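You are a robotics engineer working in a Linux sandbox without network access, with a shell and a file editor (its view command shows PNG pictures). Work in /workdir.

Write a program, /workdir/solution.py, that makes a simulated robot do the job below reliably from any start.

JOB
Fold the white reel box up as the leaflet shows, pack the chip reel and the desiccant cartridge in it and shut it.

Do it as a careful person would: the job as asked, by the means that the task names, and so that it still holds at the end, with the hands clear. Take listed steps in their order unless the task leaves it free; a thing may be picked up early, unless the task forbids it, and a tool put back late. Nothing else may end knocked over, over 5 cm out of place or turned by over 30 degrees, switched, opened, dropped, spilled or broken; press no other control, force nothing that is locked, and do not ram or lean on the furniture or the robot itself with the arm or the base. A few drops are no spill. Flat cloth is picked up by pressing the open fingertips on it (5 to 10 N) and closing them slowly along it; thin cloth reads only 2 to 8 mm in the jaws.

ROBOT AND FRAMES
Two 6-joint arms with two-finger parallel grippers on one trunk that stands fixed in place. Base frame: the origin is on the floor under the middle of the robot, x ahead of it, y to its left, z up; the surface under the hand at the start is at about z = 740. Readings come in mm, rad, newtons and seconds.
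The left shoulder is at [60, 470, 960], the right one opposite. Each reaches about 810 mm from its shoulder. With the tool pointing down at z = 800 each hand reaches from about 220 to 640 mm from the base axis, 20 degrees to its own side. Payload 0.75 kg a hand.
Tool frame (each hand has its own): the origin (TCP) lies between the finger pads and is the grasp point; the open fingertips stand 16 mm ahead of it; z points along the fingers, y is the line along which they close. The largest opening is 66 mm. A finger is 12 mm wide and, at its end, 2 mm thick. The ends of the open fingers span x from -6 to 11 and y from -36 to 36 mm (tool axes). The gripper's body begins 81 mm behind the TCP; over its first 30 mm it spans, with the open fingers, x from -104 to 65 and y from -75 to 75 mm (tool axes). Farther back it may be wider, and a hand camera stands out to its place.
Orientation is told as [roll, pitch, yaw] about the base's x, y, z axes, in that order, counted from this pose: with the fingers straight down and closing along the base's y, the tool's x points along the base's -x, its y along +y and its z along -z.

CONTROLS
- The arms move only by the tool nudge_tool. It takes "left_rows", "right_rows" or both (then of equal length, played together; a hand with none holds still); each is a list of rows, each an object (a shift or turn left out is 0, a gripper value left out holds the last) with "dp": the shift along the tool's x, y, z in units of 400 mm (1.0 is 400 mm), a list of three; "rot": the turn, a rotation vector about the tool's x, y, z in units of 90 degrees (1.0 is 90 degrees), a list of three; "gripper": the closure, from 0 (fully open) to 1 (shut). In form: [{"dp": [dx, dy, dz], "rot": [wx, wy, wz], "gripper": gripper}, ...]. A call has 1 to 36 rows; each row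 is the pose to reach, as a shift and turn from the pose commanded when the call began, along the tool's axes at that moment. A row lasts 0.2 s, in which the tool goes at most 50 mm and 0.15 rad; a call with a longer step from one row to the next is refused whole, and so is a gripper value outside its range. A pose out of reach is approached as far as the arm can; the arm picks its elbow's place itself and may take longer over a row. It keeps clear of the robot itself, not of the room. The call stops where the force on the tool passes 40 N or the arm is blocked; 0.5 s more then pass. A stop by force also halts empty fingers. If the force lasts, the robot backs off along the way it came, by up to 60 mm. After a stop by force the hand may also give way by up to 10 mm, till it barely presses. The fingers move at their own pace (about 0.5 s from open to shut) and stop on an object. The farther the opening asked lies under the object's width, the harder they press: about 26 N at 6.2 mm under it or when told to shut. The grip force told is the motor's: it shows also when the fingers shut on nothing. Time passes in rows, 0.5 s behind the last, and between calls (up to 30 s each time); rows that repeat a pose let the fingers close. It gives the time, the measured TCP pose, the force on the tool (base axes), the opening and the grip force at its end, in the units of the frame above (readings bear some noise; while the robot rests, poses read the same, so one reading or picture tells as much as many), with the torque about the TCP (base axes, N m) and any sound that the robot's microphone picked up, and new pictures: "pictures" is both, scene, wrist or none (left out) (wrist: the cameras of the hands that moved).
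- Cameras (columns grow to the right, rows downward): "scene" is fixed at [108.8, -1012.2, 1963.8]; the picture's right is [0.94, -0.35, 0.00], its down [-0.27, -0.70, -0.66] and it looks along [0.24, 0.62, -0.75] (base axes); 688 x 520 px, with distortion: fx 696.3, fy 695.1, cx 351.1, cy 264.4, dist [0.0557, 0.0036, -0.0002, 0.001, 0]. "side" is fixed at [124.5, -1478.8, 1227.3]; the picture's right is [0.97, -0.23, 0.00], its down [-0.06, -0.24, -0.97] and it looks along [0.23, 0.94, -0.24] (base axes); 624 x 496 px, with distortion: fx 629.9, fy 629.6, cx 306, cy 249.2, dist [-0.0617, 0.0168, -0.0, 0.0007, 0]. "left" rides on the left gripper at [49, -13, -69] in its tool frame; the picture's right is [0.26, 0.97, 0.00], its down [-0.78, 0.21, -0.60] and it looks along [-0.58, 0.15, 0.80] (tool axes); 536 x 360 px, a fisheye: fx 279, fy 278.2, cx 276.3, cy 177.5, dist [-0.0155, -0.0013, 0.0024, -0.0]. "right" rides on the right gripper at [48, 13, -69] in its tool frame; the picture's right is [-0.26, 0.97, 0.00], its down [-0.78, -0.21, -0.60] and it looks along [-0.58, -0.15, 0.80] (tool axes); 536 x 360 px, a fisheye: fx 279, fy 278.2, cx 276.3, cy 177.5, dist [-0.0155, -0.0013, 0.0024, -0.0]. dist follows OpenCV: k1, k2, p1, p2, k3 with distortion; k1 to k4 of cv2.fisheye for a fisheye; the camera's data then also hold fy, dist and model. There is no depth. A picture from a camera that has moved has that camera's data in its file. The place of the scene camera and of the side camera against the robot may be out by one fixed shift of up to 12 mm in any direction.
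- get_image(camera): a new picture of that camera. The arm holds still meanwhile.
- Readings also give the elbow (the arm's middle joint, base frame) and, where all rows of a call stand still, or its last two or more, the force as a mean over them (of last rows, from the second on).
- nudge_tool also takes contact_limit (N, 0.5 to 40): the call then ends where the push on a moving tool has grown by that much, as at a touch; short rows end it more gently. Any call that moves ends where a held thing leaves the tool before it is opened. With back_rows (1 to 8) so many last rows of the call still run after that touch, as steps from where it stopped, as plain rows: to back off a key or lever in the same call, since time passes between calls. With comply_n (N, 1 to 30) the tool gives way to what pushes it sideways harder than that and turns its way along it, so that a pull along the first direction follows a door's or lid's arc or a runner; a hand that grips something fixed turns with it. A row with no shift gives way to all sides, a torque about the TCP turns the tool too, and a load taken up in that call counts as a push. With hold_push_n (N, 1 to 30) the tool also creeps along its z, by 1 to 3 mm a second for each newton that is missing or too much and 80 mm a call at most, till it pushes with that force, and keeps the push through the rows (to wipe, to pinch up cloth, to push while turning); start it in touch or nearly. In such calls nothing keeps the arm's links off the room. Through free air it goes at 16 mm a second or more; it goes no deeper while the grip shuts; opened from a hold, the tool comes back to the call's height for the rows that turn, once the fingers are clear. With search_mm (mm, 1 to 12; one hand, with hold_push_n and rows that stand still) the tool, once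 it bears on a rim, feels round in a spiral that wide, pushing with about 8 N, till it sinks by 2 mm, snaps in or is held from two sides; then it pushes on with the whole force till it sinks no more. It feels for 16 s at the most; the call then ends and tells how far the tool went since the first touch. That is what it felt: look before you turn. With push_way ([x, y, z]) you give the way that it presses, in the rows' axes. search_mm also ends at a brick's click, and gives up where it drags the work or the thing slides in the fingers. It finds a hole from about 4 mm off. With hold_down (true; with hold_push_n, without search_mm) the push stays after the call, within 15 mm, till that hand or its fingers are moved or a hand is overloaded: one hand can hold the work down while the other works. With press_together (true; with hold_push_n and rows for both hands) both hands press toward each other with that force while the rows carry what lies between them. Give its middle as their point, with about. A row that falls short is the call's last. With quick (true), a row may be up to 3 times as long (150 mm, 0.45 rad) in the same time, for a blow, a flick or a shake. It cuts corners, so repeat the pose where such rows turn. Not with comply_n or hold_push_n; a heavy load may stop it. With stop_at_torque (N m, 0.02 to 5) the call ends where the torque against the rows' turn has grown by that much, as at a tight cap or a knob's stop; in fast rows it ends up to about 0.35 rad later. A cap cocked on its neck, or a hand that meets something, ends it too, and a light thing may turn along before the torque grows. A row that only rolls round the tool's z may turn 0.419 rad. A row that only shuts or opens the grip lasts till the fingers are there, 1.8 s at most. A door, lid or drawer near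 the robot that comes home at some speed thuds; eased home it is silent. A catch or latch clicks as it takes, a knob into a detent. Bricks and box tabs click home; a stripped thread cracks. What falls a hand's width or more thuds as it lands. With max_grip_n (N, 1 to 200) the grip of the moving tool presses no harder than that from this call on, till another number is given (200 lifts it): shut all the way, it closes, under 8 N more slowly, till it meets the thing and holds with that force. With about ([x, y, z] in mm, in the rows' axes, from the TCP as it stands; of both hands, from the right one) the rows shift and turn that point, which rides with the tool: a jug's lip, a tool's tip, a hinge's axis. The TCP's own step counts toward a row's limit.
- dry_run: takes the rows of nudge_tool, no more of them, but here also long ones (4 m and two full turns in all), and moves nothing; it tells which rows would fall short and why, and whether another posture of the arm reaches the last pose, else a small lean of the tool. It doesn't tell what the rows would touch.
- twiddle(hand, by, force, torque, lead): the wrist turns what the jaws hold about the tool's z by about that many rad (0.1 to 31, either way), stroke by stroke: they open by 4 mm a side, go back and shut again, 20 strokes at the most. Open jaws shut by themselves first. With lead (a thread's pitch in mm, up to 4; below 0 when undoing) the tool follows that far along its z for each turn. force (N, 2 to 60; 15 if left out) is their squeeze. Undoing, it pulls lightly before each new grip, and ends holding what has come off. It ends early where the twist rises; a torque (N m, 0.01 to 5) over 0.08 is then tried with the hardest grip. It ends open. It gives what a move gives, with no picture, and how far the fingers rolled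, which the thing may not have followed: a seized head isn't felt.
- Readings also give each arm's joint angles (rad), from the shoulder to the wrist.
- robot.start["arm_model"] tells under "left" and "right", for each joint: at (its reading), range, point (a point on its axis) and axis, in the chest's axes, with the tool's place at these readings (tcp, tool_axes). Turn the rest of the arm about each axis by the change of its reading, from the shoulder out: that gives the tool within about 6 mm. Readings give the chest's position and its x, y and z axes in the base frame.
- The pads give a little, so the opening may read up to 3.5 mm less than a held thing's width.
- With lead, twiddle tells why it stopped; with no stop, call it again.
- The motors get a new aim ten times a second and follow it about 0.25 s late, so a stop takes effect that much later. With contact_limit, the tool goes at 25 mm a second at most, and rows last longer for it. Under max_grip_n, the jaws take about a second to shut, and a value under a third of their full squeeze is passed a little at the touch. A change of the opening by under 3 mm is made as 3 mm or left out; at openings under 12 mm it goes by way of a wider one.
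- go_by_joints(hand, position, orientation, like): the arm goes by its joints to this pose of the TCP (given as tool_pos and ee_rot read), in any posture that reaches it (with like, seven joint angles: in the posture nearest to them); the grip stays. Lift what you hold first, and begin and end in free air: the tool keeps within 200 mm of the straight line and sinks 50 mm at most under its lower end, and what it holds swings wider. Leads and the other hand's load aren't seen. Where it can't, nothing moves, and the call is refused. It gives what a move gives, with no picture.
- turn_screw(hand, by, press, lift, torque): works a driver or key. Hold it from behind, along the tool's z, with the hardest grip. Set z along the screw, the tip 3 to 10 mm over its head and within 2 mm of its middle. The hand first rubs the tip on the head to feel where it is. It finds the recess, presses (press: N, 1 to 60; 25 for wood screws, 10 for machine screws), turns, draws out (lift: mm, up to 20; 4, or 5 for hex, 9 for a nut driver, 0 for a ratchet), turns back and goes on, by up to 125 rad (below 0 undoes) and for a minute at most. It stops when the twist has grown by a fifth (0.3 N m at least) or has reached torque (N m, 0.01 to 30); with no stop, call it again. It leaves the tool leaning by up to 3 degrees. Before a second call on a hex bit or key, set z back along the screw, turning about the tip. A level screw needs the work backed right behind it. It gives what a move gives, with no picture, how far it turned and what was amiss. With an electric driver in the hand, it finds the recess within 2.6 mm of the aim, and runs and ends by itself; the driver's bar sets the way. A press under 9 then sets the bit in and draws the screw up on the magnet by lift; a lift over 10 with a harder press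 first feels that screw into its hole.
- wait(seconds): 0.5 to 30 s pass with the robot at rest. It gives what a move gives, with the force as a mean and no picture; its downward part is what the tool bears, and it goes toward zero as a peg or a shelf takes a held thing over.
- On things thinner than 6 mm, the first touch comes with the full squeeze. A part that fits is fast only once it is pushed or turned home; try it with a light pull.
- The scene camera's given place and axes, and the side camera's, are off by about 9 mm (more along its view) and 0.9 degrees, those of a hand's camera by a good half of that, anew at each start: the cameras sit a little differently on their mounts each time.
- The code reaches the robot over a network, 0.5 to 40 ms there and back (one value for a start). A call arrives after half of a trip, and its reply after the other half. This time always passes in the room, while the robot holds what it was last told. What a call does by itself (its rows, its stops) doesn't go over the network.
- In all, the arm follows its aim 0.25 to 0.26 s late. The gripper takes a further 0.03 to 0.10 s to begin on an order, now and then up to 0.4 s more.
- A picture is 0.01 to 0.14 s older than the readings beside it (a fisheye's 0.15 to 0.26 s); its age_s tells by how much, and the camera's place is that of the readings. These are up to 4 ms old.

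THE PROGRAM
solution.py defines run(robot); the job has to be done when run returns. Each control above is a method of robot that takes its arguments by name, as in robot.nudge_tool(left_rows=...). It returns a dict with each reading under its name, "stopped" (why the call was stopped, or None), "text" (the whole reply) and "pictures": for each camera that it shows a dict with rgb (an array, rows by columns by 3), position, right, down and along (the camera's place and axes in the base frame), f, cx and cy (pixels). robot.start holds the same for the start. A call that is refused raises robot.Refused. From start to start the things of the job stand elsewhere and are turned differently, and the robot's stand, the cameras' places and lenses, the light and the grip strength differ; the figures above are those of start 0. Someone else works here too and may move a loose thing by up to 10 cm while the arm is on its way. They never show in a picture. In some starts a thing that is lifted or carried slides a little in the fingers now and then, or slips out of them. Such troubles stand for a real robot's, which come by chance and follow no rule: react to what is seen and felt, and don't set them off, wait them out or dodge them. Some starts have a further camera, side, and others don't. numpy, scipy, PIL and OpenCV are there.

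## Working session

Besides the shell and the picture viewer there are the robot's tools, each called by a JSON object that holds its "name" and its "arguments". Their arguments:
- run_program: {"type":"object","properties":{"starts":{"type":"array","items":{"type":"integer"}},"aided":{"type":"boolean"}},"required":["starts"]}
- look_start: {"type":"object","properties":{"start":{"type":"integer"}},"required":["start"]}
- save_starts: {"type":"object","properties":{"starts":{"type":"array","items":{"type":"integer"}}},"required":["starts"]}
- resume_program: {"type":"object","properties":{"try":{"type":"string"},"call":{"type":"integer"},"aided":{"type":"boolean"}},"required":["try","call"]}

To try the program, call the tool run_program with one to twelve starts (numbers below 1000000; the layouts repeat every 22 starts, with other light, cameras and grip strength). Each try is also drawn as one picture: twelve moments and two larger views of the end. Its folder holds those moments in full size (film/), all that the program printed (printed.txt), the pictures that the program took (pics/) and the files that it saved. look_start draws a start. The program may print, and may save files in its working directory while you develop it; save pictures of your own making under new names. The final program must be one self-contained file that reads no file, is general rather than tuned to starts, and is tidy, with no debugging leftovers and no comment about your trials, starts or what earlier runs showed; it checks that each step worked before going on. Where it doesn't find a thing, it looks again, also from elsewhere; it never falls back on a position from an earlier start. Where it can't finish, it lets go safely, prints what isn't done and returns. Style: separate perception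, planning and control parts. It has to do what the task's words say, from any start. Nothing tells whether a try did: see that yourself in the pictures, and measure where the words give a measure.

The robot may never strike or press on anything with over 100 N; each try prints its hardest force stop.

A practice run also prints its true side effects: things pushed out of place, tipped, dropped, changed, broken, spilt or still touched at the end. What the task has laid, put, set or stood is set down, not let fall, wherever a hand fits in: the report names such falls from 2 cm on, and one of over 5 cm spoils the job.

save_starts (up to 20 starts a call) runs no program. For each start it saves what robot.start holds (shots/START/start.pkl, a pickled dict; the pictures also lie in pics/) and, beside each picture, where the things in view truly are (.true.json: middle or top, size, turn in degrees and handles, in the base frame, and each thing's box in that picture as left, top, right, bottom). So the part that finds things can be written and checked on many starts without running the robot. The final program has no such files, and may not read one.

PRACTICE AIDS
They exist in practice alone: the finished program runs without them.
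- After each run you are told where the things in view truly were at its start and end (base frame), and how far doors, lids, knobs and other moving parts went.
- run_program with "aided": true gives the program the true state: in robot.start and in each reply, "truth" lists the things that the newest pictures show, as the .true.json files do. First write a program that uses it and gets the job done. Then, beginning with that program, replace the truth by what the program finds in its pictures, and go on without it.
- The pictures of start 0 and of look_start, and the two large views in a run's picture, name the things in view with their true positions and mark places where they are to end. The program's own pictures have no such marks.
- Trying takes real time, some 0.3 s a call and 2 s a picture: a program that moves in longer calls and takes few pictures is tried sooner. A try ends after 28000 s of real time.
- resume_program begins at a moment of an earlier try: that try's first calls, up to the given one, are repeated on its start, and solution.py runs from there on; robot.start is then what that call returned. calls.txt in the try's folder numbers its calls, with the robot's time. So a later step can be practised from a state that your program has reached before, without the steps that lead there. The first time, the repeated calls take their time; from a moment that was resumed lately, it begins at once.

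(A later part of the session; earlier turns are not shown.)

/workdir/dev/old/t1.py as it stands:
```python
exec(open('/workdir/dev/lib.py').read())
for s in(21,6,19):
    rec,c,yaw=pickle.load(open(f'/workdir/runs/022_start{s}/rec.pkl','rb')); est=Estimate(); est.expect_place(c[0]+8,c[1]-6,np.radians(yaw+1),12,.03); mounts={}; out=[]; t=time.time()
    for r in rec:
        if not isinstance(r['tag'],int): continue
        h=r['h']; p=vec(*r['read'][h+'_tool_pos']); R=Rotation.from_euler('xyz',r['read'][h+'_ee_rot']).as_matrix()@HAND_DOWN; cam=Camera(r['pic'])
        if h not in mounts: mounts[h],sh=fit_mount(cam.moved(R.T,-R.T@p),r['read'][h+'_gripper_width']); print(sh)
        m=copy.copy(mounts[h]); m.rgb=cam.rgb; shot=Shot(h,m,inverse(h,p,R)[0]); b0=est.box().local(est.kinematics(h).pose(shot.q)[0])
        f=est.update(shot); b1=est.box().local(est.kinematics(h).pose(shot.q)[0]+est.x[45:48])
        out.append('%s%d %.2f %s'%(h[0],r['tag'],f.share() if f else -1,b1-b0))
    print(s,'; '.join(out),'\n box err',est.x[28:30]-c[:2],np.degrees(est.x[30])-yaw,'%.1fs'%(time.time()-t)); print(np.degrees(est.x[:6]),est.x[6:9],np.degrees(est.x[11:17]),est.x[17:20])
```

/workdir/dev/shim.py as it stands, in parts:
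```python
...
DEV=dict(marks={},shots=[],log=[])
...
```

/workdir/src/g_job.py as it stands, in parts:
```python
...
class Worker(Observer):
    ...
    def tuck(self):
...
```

```bash
cd /workdir && cat src/e_plan.py src/f_control.py
```

```text
# ======================================================================================================
# Planning: paths of a hand and the room around it
# ======================================================================================================

@dataclass(frozen=True)
class Aim:
    """Where a point of the hand (tip, in tool axes) is to be, how the hand stands, and how hard it pushes."""
    point: np.ndarray
    R: np.ndarray
    tip: np.ndarray = field(default_factory=fingertip)
    gap: float = OPEN
    force: np.ndarray = field(default_factory=lambda: np.zeros(3))
    pace: float = 30.
    hold: int = 0

    @property
    def tcp(self):
        return self.point - self.R @ self.tip

    def but(self, **changes):
        return replace(self, **{'hold': 0, **changes})

    def shifted(self, shift, **changes):
        return self.but(point=self.point + shift, **changes)

    def by(self, tip):
        """The same pose, told by another point of the hand."""
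        return self.but(point=self.tcp + self.R @ tip, tip=tip)

    def free(self):
        return self.but(force=np.zeros(3), pace=30.)


def rows_between(start, aims, turn_pace=.11):
    """One aim for each row on the way through the given aims."""
    rows = []
    for end in aims:
        spin = rotvec(start.R.T @ end.R)
        count = int(np.ceil(max(1, np.linalg.norm(end.point - start.point) / end.pace, np.linalg.norm(spin) / turn_pace,
                                np.linalg.norm(end.force - start.force) / 4) - 1e-6))
        for share in np.arange(1, count + 1) / count:
            mix = {key: getattr(start, key) * (1 - share) + getattr(end, key) * share for key in ('point', 'tip', 'force')}
            rows.append(Aim(R=start.R @ rot(spin * share), gap=end.gap, **mix))
        rows += rows[-1:] * end.hold
        start = end
    return rows


def attitude(heading, lean, roll=0.):
    """Fingers leaning from straight down toward a heading; at no roll the jaws close level, the camera underneath."""
    return turn(EZ, heading) @ turn(EY, -lean) @ HAND_DOWN @ turn(EZ, roll)


@dataclass
class Block:
    centre: np.ndarray
    R: np.ndarray
    half: np.ndarray

    def distance(self, points):
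        beyond = abs((points - self.centre) @ self.R) - self.half
        return np.linalg.norm(np.maximum(beyond, 0), axis=-1) + np.minimum(beyond.max(-1), 0)

    def points(self):
        return self.centre + (np.array(list(product((-1, -.5, 0, .5, 1), (-1, -.5, 0, .5, 1), (0,)))) * self.half) @ self.R.T


def panel_blocks(box):
    blocks = []
    for name in NAMES:
        low, high = np.min(PANELS[name][3], 0), np.max(PANELS[name][3], 0)
        blocks.append(Block(box.at(*(low + high) / 2, CARD / 2, name), box.frames[name][0], vec(*(high - low) / 2, CARD / 2)))
    return blocks


def raised_blocks(box, but=()):
    """The panels that stand up from the table, leaving out some and all that they carry."""
    return [block for name, block in zip(NAMES, panel_blocks(box))
            if block.centre[2] > TABLE + 6 and not set(_lineage(name)) & set(but)]


def tipped_blocks(box, pinned, degrees):
    """The panels that rise when the box is tipped about the crease of a pinned one, all along their way."""
    axis, centre = box.hinges[pinned]
    rising = [block for block, stays in zip(panel_blocks(box), CARRIES[:, HINGES.index(pinned)]) if not stays]
    return [Block(centre + R @ (block.centre - centre), R @ block.R, block.half)
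            for R in (turn(axis, -angle) for angle in np.linspace(8, degrees, 4)) for block in rising]


def lid_blocks(box, *shapes):
    """The lid and its flaps with the back wall and the lid at some pairs of angles."""
    return [block for back, lid in shapes for name, block in zip(NAMES, panel_blocks(box.folded({'back': back, 'lid': lid})))
            if 'lid' in _lineage(name)]


PLATFORM = Block(vec(-135, 0, 808), np.eye(3), vec(300, 900, 27))
KEEP_OUT = Block(PLATFORM.centre, PLATFORM.R, PLATFORM.half + 16)
MAST = Block(vec(-60, 0, 1200), np.eye(3), vec(60, 60, 400))

# Balls that cover a hand, in tool axes: x, y, z, radius. Those of the fingers count y from the pad.
FINGER_BALLS = np.array([(3.5, 2, 11, 5), (3, 5, 1, 8), (2, 9, -12, 12), (0, 13, -30, 17), (-3, 17, -52, 24), (-3, 18, -74, 26)], float)
BODY_BALLS = np.array([(0, -56, -96, 26), (0, 56, -96, 26), (0, -22, -102, 28), (0, 22, -102, 28), (49, 0, -76, 25),
                       (-80, 0, -112, 37), (-48, 0, -126, 28), (0, 0, -135, 40), (0, 0, -170, 36), (0, 0, -200, 36)], float)
FINGERS = 2 * len(FINGER_BALLS)
LOAD_BALLS = {None: np.zeros((0, 4)), 'cartridge': np.array([(TIP_X + x, 0, 10, 24) for x in (-14, 14)]),
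              'reel': np.array([(TIP_X + x, 0, TIP_Z + REEL_RADIUS - BITE + z, 30) for x, z in (polar(64, a) for a in range(0, 360, 40))])}


def arm_balls(kinematics, q, gap, load=None):
    """Centres and radii of balls that cover an arm, fingers first, for each set of joints."""
    posture = Posture(kinematics.hand, q + kinematics.offsets)
    balls = np.vstack([FINGER_BALLS, FINGER_BALLS * vec(1, -1, 1, 1), BODY_BALLS, LOAD_BALLS[load]])
    spread = np.outer(np.sign(balls[:, 1]) * (np.arange(len(balls)) < FINGERS), EY)
    hand = (balls[:, :3] + spread * np.asarray(gap)[..., None, None] / 2) @ np.swapaxes(posture.R, -1, -2)
    links = np.concatenate([np.linspace(posture.wrist, posture.elbow, 8, axis=-2)[..., 1:, :],
                            np.linspace(posture.elbow, posture.shoulder, 6, axis=-2)[..., 1:-1, :]], -2)
    centres = np.concatenate([hand + posture.p[..., None, :], links], -2) @ kinematics.tilt.T + kinematics.shift
    return centres, np.r_[balls[:, 3], np.full(links.shape[-2], 38.)]


def stacked(aims):
    return np.array([aim.tcp for aim in aims]), np.array([aim.R for aim in aims]), np.array([aim.gap for aim in aims])


class Room:
    """What one arm has to keep clear of: blocks, the work, and balls that cover the other arm."""

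    def __init__(self, kinematics, blocks, work):
        self.hand, self.kinematics, self.other_arm, self.load = kinematics.hand, kinematics, None, None
        self.blocks, self.work = [KEEP_OUT, MAST, *blocks], work

    def beside(self, other_arm, load=None):
        room = copy.copy(self)
        room.other_arm, room.load = other_arm, load
        return room

    def swept(self, p, R, gap):
        """Balls that cover the arm at all of these poses."""
        centres, radii = arm_balls(self.kinematics, self.kinematics.joints(p, R)[0], gap)
        return centres.reshape(-1, 3), np.tile(radii, len(p))

    def clearance(self, q, gap, touching=False):
        """The least distance to anything; touching fingers may meet the table and come close to the work."""
        centres, radii = arm_balls(self.kinematics, q, gap, self.load)
        fingers = touching * (np.arange(len(radii)) < FINGERS)
        near = np.min([centres[..., 2] - TABLE - CARD + 99 * fingers] + [block.distance(centres) + 10 * fingers for block in self.work]
                      + [block.distance(centres) for block in self.blocks], 0)
        if self.other_arm:
            others, other_radii = self.other_arm
            squares = (centres ** 2).sum(-1)[..., None] + (others ** 2).sum(-1) - 2 * centres @ others.T
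            near = np.minimum(near, (np.sqrt(abs(squares)) - other_radii).min(-1))
        return (near - radii).min(-1)

    def ease_of(self, p, R, gap):
        """How comfortably the arm follows paths (along the last axis): over 0 where it can, 1 with room to spare."""
        q, margin = self.kinematics.joints(p, R)
        ease = np.minimum((margin - .04) / .25, (q[..., 4] - .4) / .35).min(-1)
        ease = np.where(abs(np.diff(q, axis=-2)).max((-1, -2), initial=0) > 1.5, -1, ease)
        fair = ease > -.3
        clearance = self.clearance(q[fair], np.broadcast_to(gap, margin.shape)[fair], touching=True)
        ease[fair] = np.minimum(ease[fair], (clearance.min(-1) - 4) / 28)
        return np.minimum(ease, 1)

    def ease(self, aims):
        return self.ease_of(*(part[None] for part in stacked(aims)))[0]

    def _passes(self, postures, gap, spare):
        """Whether the way keeps its distance; near its ends it need keep no more than they do."""
        steps = np.linalg.norm(np.diff(Posture(self.hand, postures).p, axis=0), axis=1)
        gone, clearance = np.r_[0, np.cumsum(steps)], self.clearance(postures, gap)
        by_ends = np.minimum(clearance[0] + .25 * gone, clearance[-1] + .25 * (gone[-1] - gone)) - 3
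        return (clearance >= np.minimum(spare, by_ends)).all()

    def _steps(self, corners):
        postures = [corners[0]]
        for a, b in zip(corners, corners[1:]):
            fine = Posture(self.hand, np.linspace(a, b, 7))
            length = max(np.linalg.norm(np.diff(fine.p, axis=0), axis=1).max() / 38,
                         np.linalg.norm(rotvec(np.swapaxes(fine.R[1:], 1, 2) @ fine.R[:-1]), axis=1).max() / .125)
            postures += list(np.linspace(a, b, int(np.ceil(6 * length)) + 1)[1:])
        return np.array(postures)

    def _raised(self, q, height):
        """A posture with the hand higher, drawn in as far as the arm needs."""
        p, R = self.kinematics.pose(q)
        inward = unit((SHOULDER[self.hand] - p) * vec(1, 1, 0))
        for share in (0, .3, .6, 1):
            raised, margin = self.kinematics.joints(p + height * (EZ + share * inward), R)
            if margin > 0 and abs(raised - q).max() < 1.5:
                return raised
        return q

    def _corners(self, start, goal):
        yield [start, goal]
        for height in (40, 80, 130, 190, 260):
            yield [start, self._raised((start + goal) / 2, height), goal]
            yield [start, self._raised(start, height), self._raised(goal, height), goal]
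        rng = np.random.default_rng(0)
        for _ in range(150):
            a, b = self._raised(start, rng.uniform(30, 220)), self._raised(goal, rng.uniform(30, 220))
            middle = (a + b) / 2 + rng.normal(size=6) * vec(.35, .35, .3, .3, .3, .7)
            if joint_margin(middle) > 0:
                yield [start, a, middle, b, goal]

    def way(self, start, goal, gap, spare=25.):
        """Joint angles, row by row, on a clear way between two postures. At a pinch, card cannot be where the arm is."""
        pinched, (centres, radii) = copy.copy(self), arm_balls(self.kinematics, start, gap)
        pinched.work = [block for block in self.work if (block.distance(centres) > radii).all()]
        for room, distance in ((self, spare), (self, spare / 2), (pinched, spare / 2)):
            for corners in islice(self._corners(start, goal), 6 * (room is pinched), None):
                postures = self._steps(corners)
                if room._passes(postures, gap, distance):
                    return list(postures[1:])
        raise Unreachable(f'no clear way for the {self.hand} hand')


# ======================================================================================================
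# Control: soft joints with friction, driven through nudge_tool
# ======================================================================================================

def sag_and_slack(q):
    """How far gravity and friction keep each joint from its command."""
    upper, fore = np.sin(q[1] + ELBOW_OFFSET), np.sin(q[1] + q[2])
    return (vec(0, .0035 + .017 * upper + .006 * fore, .001 + .007 * fore, 0, .001, 0),
            vec(.0022, .0075 + .0105 * max(upper, 0), .0068, .001, .0038, .0005))


class Stopped(Failure):
    """The robot ended a move early."""


class Arm:
    """What one arm was last told, and which way the friction in each of its joints stands."""

    def __init__(self, hand):
        self.hand, self.gap, self.rub, self.bias = hand, OPEN, np.zeros(6), np.zeros(6)
        self.aim = self.q = self.command = None
        self.adrift = False

    def lead(self, q, force=np.zeros(3), tip=np.zeros(3)):
        """The joint command that brings the arm to q and lets it push there."""
        posture, (sag, slack) = Posture(self.hand, q), sag_and_slack(q)
        self.rub, self.q = np.clip(self.rub + (q - self.q) / .002, -1, 1), q
        push = posture.jacobian(posture.p + posture.R @ tip) @ force / STIFFNESS
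        return np.clip(q - sag + slack * self.rub + push + self.bias, LOWEST - .08, HIGHEST)


class Rig:
    """Moves the hands to poses in the frame of the estimate, and takes pictures."""

    def __init__(self, robot, estimate):
        self.robot, self.estimate, self.reading = robot, estimate, robot.start
        self.arms, self.mounts, self.clicks = {hand: Arm(hand) for hand in HANDS}, {}, 0
        for hand in HANDS:
            self._resume(hand)

    def read_pose(self, hand):
        return vec(*self.reading[hand + '_tool_pos']), Rotation.from_euler('xyz', self.reading[hand + '_ee_rot']).as_matrix() @ HAND_DOWN

    def joints(self, hand):
        return inverse(hand, *self.read_pose(hand))[0]

    def width(self, hand):
        return self.reading[hand + '_gripper_width']

    def aim(self, hand):
        return self.arms[hand].aim

    def actual(self, hand):
        """The last aim, moved to where the hand has got to."""
        aim, (p, R) = self.aim(hand), self.estimate.kinematics(hand).pose(self.joints(hand))
        return aim.but(point=p + R @ aim.tip, R=R)

    def _resume(self, hand):
        """Take the present pose as the commanded one, as the robot does after a stop."""
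        arm = self.arms[hand]
        arm.q = arm.command = self.joints(hand)
        arm.bias, arm.adrift = np.zeros(6), True
        arm.aim = Aim(*self.estimate.kinematics(hand).pose(arm.q), np.zeros(3), arm.gap).by(arm.aim.tip if arm.aim else fingertip())

    def synchronise(self, hand, rise=0.):
        """Command a pose outright, so that later rows count from a known one."""
        arm, (p, R) = self.arms[hand], self.read_pose(hand)
        arm.q = self.joints(hand)
        arm.command = arm.lead(inverse(hand, p + rise * EZ, R)[0])
        self._command(hand)
        arm.aim = Aim(*self.estimate.kinematics(hand).pose(arm.q), np.zeros(3), arm.gap).by(arm.aim.tip)

    def _command(self, hand):
        goal = Posture(hand, self.arms[hand].command)
        angles = Rotation.from_matrix(goal.R @ HAND_DOWN).as_euler('xyz')
        self.reading = self.robot.go_by_joints(hand=hand, position=goal.p.tolist(), orientation=angles.tolist(),
                                               like=list(self.reading[hand + '_joint angles']))
        self.arms[hand].adrift = False

    def move(self, hand, *aims, **options):
        self.move_both({hand: aims}, **options)

    def move_both(self, paths, **options):
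        commands = {}
        for hand, aims in paths.items():
            arm, kinematics, rows = self.arms[hand], self.estimate.kinematics(hand), rows_between(self.aim(hand), aims)
            joints, margins = kinematics.joints(*stacked(rows)[:2])
            if margins.min() < -.06 or abs(np.diff([arm.q, *joints], axis=0)).max() > 1.2:
                raise Unreachable(f'the {hand} hand cannot reach')
            commands[hand] = list(zip(joints, rows))
        for hand, aims in paths.items():
            arm = self.arms[hand]
            commands[hand] = [(arm.lead(q, row.force, row.tip), row.gap) for q, row in commands[hand]]
            arm.aim, arm.adrift = aims[-1].but(), arm.adrift or 'hold_push_n' in options
        self._play(commands, options)

    def push(self, hand, force, way):
        """Push from where the hand has got to, with the joints ready to move along a way."""
        arm, aim = self.arms[hand], self.actual(hand)
        arm.q, arm.aim = self.estimate.kinematics(hand).joints(aim.tcp - 3 * way, aim.R)[0], aim
        self.move(hand, aim.but(force=force))

    def insist(self, hand, gain=1.):
        """Add what each joint lags behind to the commands that follow, until the hand lets up."""
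        arm = self.arms[hand]
        arm.bias = arm.bias + gain * np.clip(arm.q - self.joints(hand), -.035, .035)

    def let_up(self, hand):
        self.arms[hand].bias = np.zeros(6)

    def wait(self, seconds):
        self.reading = self.robot.wait(seconds=seconds)

    def lag(self, hand):
        return self.aim(hand).point - self.actual(hand).point

    def travel(self, hand, postures, goal):
        """Follow joint angles through free air to an aim."""
        arm = self.arms[hand]
        self.let_up(hand)
        commands = [(arm.lead(q), goal.gap) for q in postures + postures[-1:] * goal.hold]
        arm.aim = goal.free()
        if commands:
            self._play({hand: commands}, {})
        if arm.adrift or np.linalg.norm(self.lag(hand)) > 8:
            with suppress(self.robot.Refused):
                self._command(hand)

    def _play(self, commands, options):
        steps = {hand: [] for hand in commands}
        last = {hand: self.arms[hand].command for hand in commands}
        for i in range(max(len(rows) for rows in commands.values())):
            wanted = {hand: rows[min(i, len(rows) - 1)] for hand, rows in commands.items()}
            ends = [(Posture(hand, last[hand]), Posture(hand, q)) for hand, (q, _) in wanted.items()]
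            parts = 1 + int(max(max(np.linalg.norm(a.p - b.p) / 46, np.linalg.norm(rotvec(a.R.T @ b.R)) / .14) for a, b in ends))
            for hand, (q, gap) in wanted.items():
                steps[hand] += [(between, gap) for between in np.linspace(last[hand], q, parts + 1)[1:]]
                last[hand] = q
        for first in range(0, len(steps[hand]), 36):
            rows = {hand + '_rows': self._rows(self.arms[hand], part[first:first + 36]) for hand, part in steps.items()}
            self.reading = self.robot.nudge_tool(**rows, **options)
            self.clicks += self.reading['text'].count('click')
            stop, short = self.reading['stopped'], 'out of reach' in self.reading['text']
            if stop and 'held thing' in stop:
                row = re.search(r'row (\d+)', stop)
                return self._play_on(steps, first + (int(row[1]) if row else 36), options)
            if stop or short:
                for hand in HANDS:
                    self._resume(hand)
                raise Stopped(stop or 'a pose was out of reach')

    def _play_on(self, steps, done, options):
        """The robot also stops where card merely slides out from between the fingers: play the remaining rows."""
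        rest = {hand: rows[min(done, len(rows)) - 1:] for hand, rows in steps.items()}
        for hand in sorted(HANDS, key=steps.__contains__):
            if hand in steps:
                self.arms[hand].command, self.arms[hand].gap = steps[hand][max(len(steps[hand]) - len(rest[hand]) - 1, 0)]
            try:
                self._command(hand)
            except self.robot.Refused:
                self.arms[hand].command, self.arms[hand].adrift = self.joints(hand), True
        self._play(rest, options)

    @staticmethod
    def _rows(arm, steps):
        origin, rows = Posture(arm.hand, arm.command), []
        for q, gap in steps:
            posture = Posture(arm.hand, q)
            rows.append({'dp': ((posture.p - origin.p) @ origin.R / 400).tolist(),
                         'rot': (rotvec(origin.R.T @ posture.R) / (np.pi / 2)).tolist()})
            if abs(gap - arm.gap) >= 3 or gap != arm.gap and gap in (0, OPEN):
                rows[-1]['gripper'], arm.gap = float(np.clip(1 - gap / OPEN, 0, 1)), gap
            arm.command = q
        return rows

    def balls(self, hand):
        return arm_balls(self.estimate.kinematics(hand), self.joints(hand), self.aim(hand).gap)

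    def shot(self, source):
        """A new picture, once the arms have come to rest."""
        self.wait(.5)
        camera = Camera(self.robot.get_image(camera=source)['pictures'][source])
        if source not in HANDS:
            shot = Shot(source, camera)
            for hand in HANDS:
                shot.tones.hide(self.estimate.camera(shot)[0], *self.balls(hand))
            return shot
        p, R = self.read_pose(source)
        mount, share = self.mounts.get(source, (None, 0))
        if share < .93 and self.width(source) > OPEN - 1:
            fitted = fit_mount(camera.moved(R.T, -R.T @ p), self.width(source))
            mount, share = self.mounts[source] = fitted if fitted[1] >= share else (mount, share)
        camera.p, camera.R = mount.p, mount.R
        return Shot(source, camera, self.joints(source))
```

```bash
cd /workdir && cat dev/mk dev/whole.py dev/free.py dev/t1.py dev/t2.py dev/slow.py dev/pk; ls dev
```

```text
#!/bin/bash
# usage: mk TRIAL [RUN MARK] : builds solution.py from src + shim + trial
cd /workdir; : > /tmp/state.py
if [ -n "$2" ]; then python3 -c "
import pickle,base64
m=pickle.load(open('runs/$2/marks.pkl','rb'))['$3']; print('STATE=%r'%base64.b64encode(pickle.dumps(m)).decode(),file=open('/tmp/state.py','w')); print('call',m['n'])"; fi
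cat src/[a-y]_*.py dev/shim.py /tmp/state.py $(for f in $1; do echo dev/$f.py; done) > solution.py; python3 -m py_compile solution.py
import time
OUT=[]; WATCH=[]; SYNC=globals().get('SYNC',True)
def log(*a):
    print(*a,*OUT,file=open('log.txt','a')); OUT.clear()
def aided(): return '' in DEV['robot'].T and not DEV.get('fake')
def place_err(job):
    if not aided(): return ''
    t=true_box(); e=job.box; return 'E(%.0f,%.0f,%.1f)'%(*(e.origin-t.origin)[:2],np.degrees(wrap(e.yaw-t.yaw)))
def angles(job,names):
    r=DEV['robot']; return ' '.join('%s=%.0f~%.0f/%s%s'%(n,job.angle(n),job.estimate.angle_spread(n),r.T[TN[n]]['now'] if TN[n] in r.T else '','' if TN[n] in r.new else '?') for n in names)
def wrapped(cls,name):
    def deco(f):
        old=getattr(cls,name); setattr(cls,name,lambda s,*a,**k:f(old,s,*a,**k))
    return deco
@wrapped(Count,'note')
def _(old,s,r):
    t=r.get('text','') if hasattr(r,'get') else ''
    for m in re.findall(r'click|thud|crack|out of reach|held thing',t): OUT.append('<%s>'%m)
    if hasattr(r,'get') and r.get('stopped') and 'held' not in r['stopped']: OUT.append('<STOP %s>'%r['stopped'][:50])
    return old(s,r)
@wrapped(Estimate,'update')
def _(old,s,shot,*a,**k):
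    f=old(s,shot,*a,**k)
    if s is DEV['job'].estimate and shot is not None: OUT.append('%s%d:%s'%(shot.source[0],len(DEV['shots'])-1,'%.2f'%f.share() if f else 'X'))
    return f
@wrapped(Worker,'begin')
def _(old,s,step,*a,**k):
    p,st=old(s,step,*a,**k); OUT.append('{%.2f %s %s %s}'%(p.ease,p.hand[0],''.join('%s%s'%(k[0],v) for k,v in p.way.path.keywords.items() if k in('along','finger','swing','lean','heading')),place_err(s))); return p,st
def skill(name):
    @wrapped(Worker,name)
    def _(old,s,*a,**k):
        r=DEV['robot']; top=not DEV.get('depth'); DEV['depth']=DEV.get('depth',0)+1
        if OUT: log('  ')
        if top and name!='lay': mark(str(r.n),s)
        head='#%d t%.0f %s %s'%(r.n,s.rig.reading['clock'],name,' '.join(str(x) if not isinstance(x,float) else '%.0f'%x for x in a if isinstance(x,(str,int,float))))
        if name in('carry','drag'): head+=' to %.0f %.0f %.0f'%(*a[-1][:2],np.degrees(a[-1][2]))
        try: return old(s,*a,**k)
        except Exception as e: OUT.append('!!%s'%e); raise
        finally: DEV['depth']-=1; log(head)
for n in 'carry drag roll tilt fold turn_ear curl tuck seat_tabs raise_lid take lay nudge_reel close_lid'.split(): skill(n)
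@wrapped(Observer,'inspect')
def _(old,s,*names,**k):
    try: return old(s,*names,**k)
    finally:
        line='   => '+angles(s,names)+' '+place_err(s)+say()
        if aided():
            t=true_box(); r=DEV['robot']
            for n in HINGES:
                d=abs(t.angles[n]-s.angle(n))
                if TN[n] in r.new and d>(4 if n in names else 6):
                    line+=' OFF %s %.0f/%.0f'%(n,s.angle(n),t.angles[n])
                    if SYNC: s.estimate.expect_angle(n,t.angles[n],2)
            if SYNC and (np.linalg.norm(t.origin-s.box.origin)>15 or abs(wrap(t.yaw-s.box.yaw))>.06): line+=' OFF place'; s.estimate.expect_place(*t.origin[:2],s.box.yaw+wrap(t.yaw-s.box.yaw),4,.02)
        log(line)
@wrapped(Observer,'get_bearings')
def _(old,s):
    v=old(s); T=DEV['robot'].T; log('bearings',place_err(s),say(),'edge',s.planner.edge*vec(1,100))
    for n,k in(('reel','chip reel'),('cartridge','desiccant cartridge'),('leaflet','box leaflet')):
        log('  ',n,s.things[n]*vec(1,1,57.3),*((T[k]['centre'],T[k]['yaw']) if k in T else ()))
    return v
_fs=fit_site
def fit_site(v,sh,site,sp):
    r=_fs(v,sh,site,sp)
    if len(v)<3: OUT.append('fit(%.0f,%.0f,%.0f q%.2f)'%(*(r[0]-site)*vec(1,1,57),r[1].max()))
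    return r
@wrapped(Observer,'seen_in_box')
def _(old,s,shape,sp):
    r=old(s,shape,sp); T=DEV['robot'].T; k='chip reel' if shape.tone=='reel' else 'desiccant cartridge'
    log('   => in box',r,*((true_box().local(vec(*T[k]['centre'])).round(),) if aided() else ())); return r
def steps_of(job):
    return list(job.steps().values())
def trial(robot,job):
    job=DEV['job']=job or Job(robot); t=time.process_time()
    try:
        for DEV['step'],step in list(enumerate(steps_of(job)))[DEV.get('step',0):globals().get('LAST',99)]: step()
    finally: log('END #%d t%.0f cpu%.0f'%(robot.n,job.rig.reading['clock'],time.process_time()-t),angles(job,HINGES)); print('step',DEV['step'])
SYNC=False
SLOW=('flap_path',); SHOW=('back','lid','flap','wing-','wing+'); BOTH=1
def trial(robot,job):
    DEV['job']=job; job.close_lid()
@wrapped(Rig,'move_both')
def _(old,s,paths,**k):
    try: old(s,paths,**k)
    finally:
        if globals().get('TRACE'):
            j=DEV['job']; print(*['%s %s lag%s F%s'%(h[0],j.box.local(s.actual(h).point).round(),(s.lag(h)@j.box.R).round(),np.round(s.reading[h+'_ft_force'])) for h in paths],file=open('peek.txt','a'))
def trial(robot,job):
    DEV['job']=job; exec(DO)
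# logs the true angles after each aim of the working hand
SHOW=globals().get('SHOW',('front','top','inner'))
def peek(job,tag='',h=None):
    r=DEV['robot']; r.get_image(camera='scene')
    if any(TN[n] not in r.new for n in SHOW[:3]): r.get_image(camera=DEV.get('hand','right'))
    h=h or DEV.get('hand','right'); rd=job.rig.reading
    print(tag,' '.join('%.0f%s'%(r.T[TN[n]]['now'],'') for n in SHOW),'at',true_box().local(job.rig.actual(h).point)[1:].round(),'lag',(job.rig.lag(h)@job.box.R).round(),'o',job.box.local(job.rig.actual(other(h)).point)[1:].round(),'F',np.round(rd[h+'_ft_force']),np.round(rd[other(h)+'_ft_force']),place_err(job),file=open('peek.txt','a'))
@wrapped(Rig,'move')
def _(old,s,hand,*aims,**k):
    if not DEV.get('slow') or hand!=DEV['hand'] and not globals().get('BOTH'): return old(s,hand,*aims,**k)
    for i,a in enumerate(aims): old(s,hand,a,**k); peek(DEV['job'],hand[0]+str(i),hand)
@wrapped(Worker,'begin')
def _(old,s,step,*a,**k):
    DEV['slow']=False; p,st=old(s,step,*a,**k); DEV['slow']=p.way.path.func.__name__ in SLOW; DEV['hand']=p.hand; return p,st
class Done(Exception): pass
@wrapped(Worker,'end')
def _(old,s,plan):
    was=DEV.get('slow'); DEV['slow']=False; old(s,plan)
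    if was: peek(s,'end'); raise Done()
#!/bin/bash
cat $(ls -d /workdir/runs/* | tail -1)/peek.txt | sed 's/\. / /g; s/\.\]/]/g; s/  */ /g; s/\[ /[/g' | head -${1:-30}
cls.py
curve.py
do.py
dragan.py
ed.py
f1.py
f2.py
fake.py
fake2.py
foldan.py
free.py
grid.py
jam.py
kfit.py
lag.py
lg.py
lib.py
map13.py
mk
mk.sh
mkr.sh
old
ov.py
pk
poses.py
replay.py
scan.py
sheet.py
shim.py
site.py
slow.py
stops.py
t1.py
t2.py
ts.py
two.py
tx.py
whole.py
why13.py
```

```bash
cd /workdir && cat src/b_vision.py | sed -n 200,447p
```

```text
class Edges:
    """The edge points of some panels that a camera can see. A cut edge that faces it shows as a dark rim."""

    def __init__(self, box, camera, panels=np.ones(len(NAMES), bool)):
        table = EDGE_TABLE[panels[EDGE_TABLE[:, 4].astype(int)]]
        panel, kind = table[:, 4].astype(int), table[:, 5].astype(int)
        flat, normal = np.c_[table[:, :2], np.full(len(table), CARD / 2)], np.c_[table[:, 2:4], np.zeros(len(table))]
        points = box.place(flat, panel)
        outwards, faces = (box.place(flat + way, panel) - points for way in (normal, EZ))
        tangents, sight = np.cross(faces, outwards), camera.p - points
        scale = camera.f[0] / np.linalg.norm(sight, axis=1)
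        rim, face = unit(np.c_[(sight * outwards).sum(1), (sight * faces).sum(1)]).T
        across = np.sign(face + 1e-9)[:, None] * (face[:, None] * outwards - rim[:, None] * faces)
        kind = np.where((kind == CUT) & (rim > .6) & (CARD * scale * rim > 1) & (points[:, 2] > TABLE + 12), RIM, kind)
        points = points + faces * (np.sign(face) * (kind != RIM) * CARD / 2)[:, None]
        hidden = card_in_the_way(box, camera.p, points, panel)[0]
        backed = card_in_the_way(box, camera.p, points + across * (2 + 2 / scale)[:, None], panel)[1]
        by_bend = np.zeros(len(table), bool)
        for name, (axis, centre) in box.hinges.items():
            squares = ((points - centre) ** 2).sum(1) - ((points - centre) @ axis) ** 2
            by_bend |= (squares < 81) & (abs(box.angles[name]) > 12)
            hidden |= (squares < 9) & (kind == BEND) & (panels[NAMES.index(name)] != panels[NAMES.index(PANELS[name][0])])
        usable = np.select([kind == SCORE, kind == RIM], [~by_bend & (scale * face > .45), True],
                           (abs(face) > .12) & (~backed | (kind == CUT) & (CARD * scale * rim > .8)))
        keep = usable & ~hidden & camera.sees(points)
        self.panel, self.kind, self.backed, self.points, self.tangents = (part[keep] for part in (panel, kind, backed, points, tangents))
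        self.uv, self.normals = image_normals(camera, self.points, self.tangents, across[keep])
        self.gradient = np.einsum('ni,nij->nj', self.normals, camera.gradient(self.points))
        self.scale = np.linalg.norm(self.gradient, axis=1)
        self.width = self.scale * np.choose(kind, [CARD * rim.clip(0), CARD / 2 * rim.clip(0), 3 * face, CARD / 2 * rim])[keep]

    def measure(self, tones, reach):
        """Offsets in pixels to the edges in the picture, how distinct each is, and whether the robot hides it."""
        steps = np.arange(-reach, reach + .1, .5)
        line = self.uv[:, None] + self.normals[:, None] * steps[:, None]
        along = (self.normals @ [[0, 1], [-1, 0]] * self.scale[:, None])[:, None]

        def tone(image, *offsets):
            return np.mean([sample(image, line + (self.normals * np.reshape(offset, (-1, 1)))[:, None] + along * t)
                            for offset in offsets for t in (-2.2, 0, 2.2)], 0)

        width, kind = self.width, self.kind[:, None]
        middle, left, right = tone(tones.blue, -.4 * width, .4 * width), tone(tones.blue, -width - 1.3), tone(tones.blue, width + 1.3)
        darker, bluer = tone(tones.pale, -1) - tone(tones.pale, 1), tone(tones.warm, width - .7) - tone(tones.warm, width + 1.3)
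        before_other = (tone(tones.card, -2) > -.3) & (tone(tones.warm, width + 3) > 0)
        outline = np.maximum(bluer - .1, .7 * np.hypot(darker, bluer.clip(max=0)) * before_other) * ~self.backed[:, None]
        response = np.where(kind == SCORE, 5 * ((left + right) / 2 - middle) * (abs(left - right) < .1) * (reach <= 7),
                            np.maximum(np.where(kind == RIM, np.minimum(left, right) - middle, darker), outline))
        response[sample(tones.robot, line) > .1] = 0
        offsets, strength = peaks(response, steps)
        covered = sample(tones.robot, self.uv) > .1
        return offsets, strength * ~covered, covered


# ======================================================================================================
# Perception: one estimate of the arms' errors, the scene camera's error, and the state of the box
# ======================================================================================================

@dataclass
class Shot:
    """A picture; from a hand it has its camera in tool axes, and the joint readings."""
    source: str
    camera: Camera
    q: np.ndarray = None

    def __post_init__(self):
        self.tones = Tones(self.camera.rgb)


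@dataclass
class Fit:
    """How well the model of the box lies on a picture."""
    matched: np.ndarray

    def share(self):
        return self.count() / (len(self.matched) + 2)

    def count(self):
        return int(self.matched.sum())


class Estimate:
    """A Kalman filter whose measurements are the edges of the box in pictures.
    Outcomes are sets of angles with their spreads, the likeliest first, among which the next picture decides."""
    ARM = {'left': slice(0, 11), 'right': slice(11, 22)}
    SCENE, PLACE, ANGLES, JITTER = slice(22, 28), slice(28, 31), slice(31, 45), slice(45, 51)
    JITTER_SPREAD = vec(.6, .6, .8, .003, .003, .003)

    def __init__(self):
        self.x, self.outcomes = np.r_[Kinematics.USUAL, Kinematics.USUAL, np.zeros(29)], ()
        self.P = np.diag(np.r_[Kinematics.SPREAD, Kinematics.SPREAD, 8, 8, 8, .012, .012, .012, 12, 12, .03,
                               np.full(len(HINGES), .1), self.JITTER_SPREAD] ** 2)

    def kinematics(self, hand, x=None):
        return Kinematics(hand, (self.x if x is None else x)[self.ARM[hand]])

    def box(self, x=None):
        x = self.x if x is None else x
        return Box(*x[self.PLACE], dict(zip(HINGES, x[self.ANGLES])))

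    def shapes(self, box):
        """The shapes that a box may have until the next picture."""
        return [box.folded({name: angle for name, (angle, _) in outcome.items()}) for outcome in self.outcomes] or [box]

    def _reset(self, index, value, spread):
        self.P[index, :] = self.P[:, index] = 0
        self.x[index], self.P[index, index] = value, spread ** 2

    def expect_place(self, x, y, yaw, spread, yaw_spread):
        for i, value, s in zip(range(51)[self.PLACE], (x, y, yaw), (spread, spread, yaw_spread)):
            self._reset(i, value, s)

    def loosen_place(self, spread, yaw_spread):
        self.P[self.PLACE, self.PLACE] += np.diag(vec(spread, spread, yaw_spread) ** 2)

    def expect_angle(self, name, value, spread):
        self._reset(self.ANGLES.start + HINGES.index(name), value, spread)

    def expect(self, angles):
        for name, (value, spread) in angles.items():
            self.expect_angle(name, value, spread)

    def loosen_angle(self, name, spread):
        i = self.ANGLES.start + HINGES.index(name)
        self.P[i, i] += spread ** 2

    def angle_spread(self, name):
        i = self.ANGLES.start + HINGES.index(name)
        return np.sqrt(self.P[i, i])

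    def camera(self, shot, x=None):
        """The camera of a shot in the base frame, and the twists by which the state moves it."""
        x = self.x if x is None else x
        twists = np.zeros((51, 6))
        if shot.q is None:
            part, camera, pivot = self.SCENE, shot.camera, shot.camera.p
        else:
            arm = self.kinematics(shot.source, x)
            pivot, R = arm.pose(shot.q)
            part, camera = self.JITTER, shot.camera.moved(R, pivot)
            twists[self.ARM[shot.source]] = arm.twists(shot.q)
        twists[part] = [slide(a) for a in np.eye(3)] + [twist(a, pivot) for a in np.eye(3)]
        return camera.nudged(x[part], pivot), twists

    def _sensitivity(self, box, twists, points, panel, gradient):
        """Change of some pixel coordinates of points on the box with each entry of the state."""
        twists = -twists
        twists[self.PLACE] = slide(EX), slide(EY), twist(EZ, box.origin)
        twists[self.ANGLES] = [np.radians(twist(*box.hinges[name])) for name in HINGES]
        J = np.c_[np.cross(points, gradient), gradient] @ twists.T
        J[:, self.ANGLES] *= CARRIES[panel]
        return J

    def _search(self, shot, panels):
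        """The likely state that puts the outline of some panels best on the border between card and mat."""
        box, (camera, twists) = self.box(), self.camera(shot)
        edges = Edges(box, camera, panels)
        chosen = np.flatnonzero((edges.kind < SCORE) & ~edges.backed)[::2]
        if len(chosen) < 10:
            return self.x, 0.
        points, uv, normals = edges.points[chosen], edges.uv[chosen], edges.normals[chosen]
        gradient = camera.gradient(points)
        J = np.stack([self._sensitivity(box, twists, points, edges.panel[chosen], gradient[:, i]) for i in (0, 1)], 1)
        root = np.linalg.cholesky(self.P + 1e-12 * np.eye(51))
        _, gains, modes = np.linalg.svd(J.reshape(-1, 51) @ root, full_matrices=False)
        doubt = gains[0] / np.sqrt(len(chosen))
        if doubt < 2.5:
            return self.x, doubt
        modes = root @ modes[:8].T
        motion, rng = J @ modes, np.random.default_rng(0)
        mean, spread = np.zeros(8), 1.3 * np.eye(8)
        for width in np.geomspace(max(doubt / 3, 2), 1.5, 5):
            trials = mean + rng.standard_normal((1500, 8)) @ spread
            moved = uv + np.einsum('nik,tk->tni', motion, trials)
            card, step = blur(shot.tones.card, width), normals * 1.5 * width
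            merit = (sample(card, moved - step) - sample(card, moved + step)).sum(1) - (trials ** 2).sum(1)
            best = trials[np.argsort(-merit)[:40]]
            mean, spread = best[:10].mean(0), 1.2 * np.linalg.cholesky(np.cov(best.T) + 1e-5 * np.eye(8)).T
        return self.x + modes @ mean, doubt

    def _scan(self, shot, x, name):
        """The angle of a hinge, if the picture tells it beyond doubt."""
        box, camera, spread = self.box(x), self.camera(shot, x)[0], self.angle_spread(name)
        changes = np.arange(-3 * spread - 3, 3 * spread + 3, 1.5)
        merit = -(changes / spread) ** 2 / 3
        for i, change in enumerate(changes):
            edges = Edges(box.folded({name: box.angles[name] + change}), camera, CARRIES[:, HINGES.index(name)])
            _, strength, covered = edges.measure(shot.tones, 1.5)
            merit[i] += (np.clip(strength / .25, 0, 1) - .35) @ (~covered * np.where(edges.panel == NAMES.index(name), 1, .6))
        best = changes[np.argmax(merit)]
        rivals = merit[abs(changes - best) > 9]
        return box.angles[name] + best if merit.max() > max(rivals.max(initial=0), 0) + 2 else None

    def _refine(self, shot, x, panels, reaches):
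        prior = np.linalg.inv(self.P)
        for reach in reaches:
            box, (camera, twists) = self.box(x), self.camera(shot, x)
            edges = Edges(box, camera, panels)
            offsets, strength, covered = edges.measure(shot.tones, reach)
            J = self._sensitivity(box, twists, edges.points, edges.panel, edges.gradient)
            found, softness = strength > .13, edges.scale * vec(.4, 1.5, .7, .5)[edges.kind]
            trust = found / (1.5 + 4 * softness ** 2)
            tolerance = max(reach / 5, .7) + softness
            step = np.zeros(51)
            for _ in range(6):
                weight = trust / (1 + ((offsets - J @ step) / tolerance) ** 2) ** 2
                information = J.T @ (J * weight[:, None]) + prior
                step = np.linalg.solve(information, J.T @ (weight * offsets) - prior @ (x - self.x))
            x = x + step
        matched = found & (abs(offsets - J @ step) < 1.2 + softness)
        counted = ~covered & (edges.kind != SCORE)
        return x, np.linalg.inv(information), Fit(matched[counted])

    def fit(self, shot):
        """The state and covariance that a shot gives, and how well they fit it. Panels whose angles are
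        in doubt count only after a scan has found them."""
        self.x[self.JITTER] = self.P[self.JITTER, :] = self.P[:, self.JITTER] = 0
        self.P[self.JITTER, self.JITTER] = np.diag(self.JITTER_SPREAD ** 2)
        loose = np.array([self.angle_spread(name) > 3.2 for name in HINGES])
        x, doubt = self._search(shot, ~CARRIES[:, loose].any(1))
        x = self._refine(shot, x, ~CARRIES[:, loose].any(1), (12, 8, 6, 4) if doubt > 2.5 and shot.q is not None else (6, 4))[0]
        for i in np.flatnonzero(loose):
            angle = self._scan(shot, x, HINGES[i]) if (CARRIES[i + 1] & loose).sum() == 1 else None
            if angle is not None:
                x[self.ANGLES.start + i], loose[i] = angle, False
        return self._refine(shot, x, ~CARRIES[:, loose].any(1), (3, 3))

    def _fit_outcome(self, shot, outcome):
        """A box far from its expected place has been moved, which says nothing about the arms' errors."""
        trial = copy.deepcopy(self)
        trial.expect(outcome)
        x, P, fit = trial.fit(shot)
        if ((x - trial.x) ** 2 < 5 * np.diag(trial.P))[self.PLACE].all():
            return x, P, fit
        trial.expect_place(*x[self.PLACE], 8, .03)
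        return trial.fit(shot)

    def update(self, shot, share=.55, count=18):
        """Take a shot in if the model fits it."""
        x, P, fit = max((self._fit_outcome(shot, outcome) for outcome in self.outcomes or [{}]), key=lambda found: (found[2].matched - .6).sum())
        if fit.share() < share or fit.count() < count:
            return None
        self.x, self.P, self.outcomes = x, (P + P.T) / 2, ()
        return fit
```

```bash
cd /workdir && cat > dev/t1.py <<'E'
SLOW=('tuck_path',); SHOW=('front','top','inner','front ear+','front ear-','side+','side-')
def trial(robot,job):
    DEV['job']=job; job.tuck()
E
python3 dev/lg.py '109_start24' 330 480; dev/mk "free whole slow t1" 109_start24 406
```

```text
===== 109_start24
#335 carry to 374 15 -12
#335 tilt front {0.48 l a60f-1s15} => 11/10 -1/0 -1/0 => {0.86 l a60f-1s0}
#362 carry to 464 15 17
#362 curl {0.29 r f-1s0} => 46/47 29~3/30 2~3/1 r63:X
#393 fold side+ 97 {0.53 l a85f-1s-12l14} => {1.00 r a0f1s0}
#406 carry to 464 15 24
#406 tuck {0.43 r f1s-12} => 49/52 58/53 54/64 => 51/52 60/53 58/64 => {0.93 l a60f-1s-20}
#442 carry to 356 40 -12
#442 tuck {0.23 r f1s12} => 48/52 57/41 53/78 => 50/52 60/41 58/78 => {1.00 l a60f1s-20}
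#477 carry to 338 65 -12
#477 tuck {0.39 r f1s12} => 48/52 59/39 54/80 OFF front 48/52 => 50/52 61/39 58/80 => {0.92 l a0f-1s-20}
END #617 cpu78 si
call 406
```

{"name": "resume_program", "arguments": {"try": "109_start24", "call": 406, "aided": true}}

```text
start 24: the program ran to its end; ended at 1140 s after 114 calls; force stops 0; side effects: none; picture: runs/112_start24/film.png
truly, at the start (base frame, mm): white reel box middle [436.0, 159.0, 741.0], turned 26.0 degrees; chip reel middle [405.0, -290.0, 835.0], turned 1.0 degrees; white reel box inside top [435.0, 161.0, 743.0], turned 26.0 degrees; desiccant cartridge middle [554.0, 492.0, 748.0], turned -111.0 degrees; white reel box back wall middle [375.0, 283.0, 741.0], turned to -0.0 degrees (shut 90.0, open 0.0); white reel box right back ear middle [494.0, 340.0, 741.0], turned to 0.0 degrees (shut 90.0, open 0.0); white reel box left front ear middle [378.0, -22.0, 741.0], turned to 0.0 degrees (shut 90.0, open 0.0); white reel box lid middle [317.0, 401.0, 741.0], turned to 0.0 degrees (shut 90.0, open 0.0); white reel box right side middle [554.0, 218.0, 741.0], turned to 0.0 degrees (shut 90.0, open 0.0); white reel box right lid wing middle [426.0, 458.0, 741.0], turned to 0.0 degrees (shut 90.0, open 0.0); white reel box left back ear middle [257.0, 224.0, 741.0], turned to 0.0 degrees (shut 90.0, open 0.0); white reel box left side middle [317.0, 101.0, 741.0], turned to 0.0 degrees (shut 90.0, open 0.0); white reel box wall top middle [509.0, 10.0, 741.0], turned to -0.0 degrees (shut 90.0, open 0.0); white reel box inner wall middle [521.0, -15.0, 741.0], turned to 0.0 degrees (shut 90.0, open 0.0); white reel box front wall middle [496.0, 36.0, 741.0], turned to -0.0 degrees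 (shut 90.0, open 0.0); white reel box left lid wing middle [206.0, 351.0, 741.0], turned to 0.0 degrees (shut 90.0, open 0.0)
truly, at the end (base frame, mm): white reel box middle [472.0, 13.0, 742.0], turned 23.0 degrees; chip reel middle [405.0, -290.0, 835.0], turned 1.0 degrees; white reel box inside top [471.0, 15.0, 743.0], turned 23.0 degrees; desiccant cartridge middle [558.0, 618.0, 748.0], turned -180.0 degrees; reel holder middle [403.0, -291.0, 761.0], turned -89.0 degrees; white reel box lid flap middle [315.0, 378.0, 742.0], turned to 0.1 degrees (shut 90.0, open 0.0); white reel box right lid wing middle [476.0, 312.0, 742.0], turned to 1.2 degrees (shut 90.0, open 0.0); white reel box lid middle [365.0, 261.0, 741.0], turned to 0.0 degrees (shut 90.0, open 0.0); white reel box left lid wing middle [252.0, 216.0, 742.0], turned to 1.2 degrees (shut 90.0, open 0.0); white reel box right back ear middle [499.0, 146.0, 766.0], turned to 85.1 degrees (shut 90.0, open 0.0); white reel box left front ear middle [443.0, -117.0, 767.0], turned to 89.6 degrees (shut 90.0, open 0.0); white reel box back wall middle [417.0, 140.0, 742.0], turned to -0.0 degrees (shut 90.0, open 0.0); white reel box wall top middle [514.0, -86.0, 793.0], turned to 79.5 degrees (shut 90.0, open 0.0); white reel box left back ear middle [357.0, 83.0, 767.0], turned to 87.7 degrees (shut 90.0, open 0.0); white reel box front wall middle [516.0, -89.0, 767.0], turned to 89.6 degrees (shut 90.0, open 0.0); white reel box inner wall middle [513.0, -83.0, 769.0], turned to 99.6 degrees (shut 90.0, open 0.0)
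truly, parts that move: white reel box back wall turns from 90 (shut) to 0 (open) degrees: -0 at the start, -3.6 to 10.2 on the way, -0 at the end; white reel box right back ear turns from 90 (shut) to 0 (open) degrees: 0 at the start, -64.6 to 144.8 on the way, 85.1 at the end; white reel box left front ear turns from 90 (shut) to 0 (open) degrees: 0 at the start, -62.1 to 146.4 on the way, 89.6 at the end; white reel box lid turns from 90 (shut) to 0 (open) degrees: 0 at the start, -0.1 to 2.2 on the way, 0 at the end; white reel box right side turns from 90 (shut) to 0 (open) degrees: 0 at the start, 0 to 157.1 on the way, 91.4 at the end; white reel box right lid wing turns from 90 (shut) to 0 (open) degrees: 0 at the start, 0 to 3.2 on the way, 1.2 at the end; white reel box left back ear turns from 90 (shut) to 0 (open) degrees: 0 at the start, -62.1 to 148.9 on the way, 87.7 at the end; white reel box left side turns from 90 (shut) to 0 (open) degrees: 0 at the start, 0 to 155.7 on the way, 90 at the end
```

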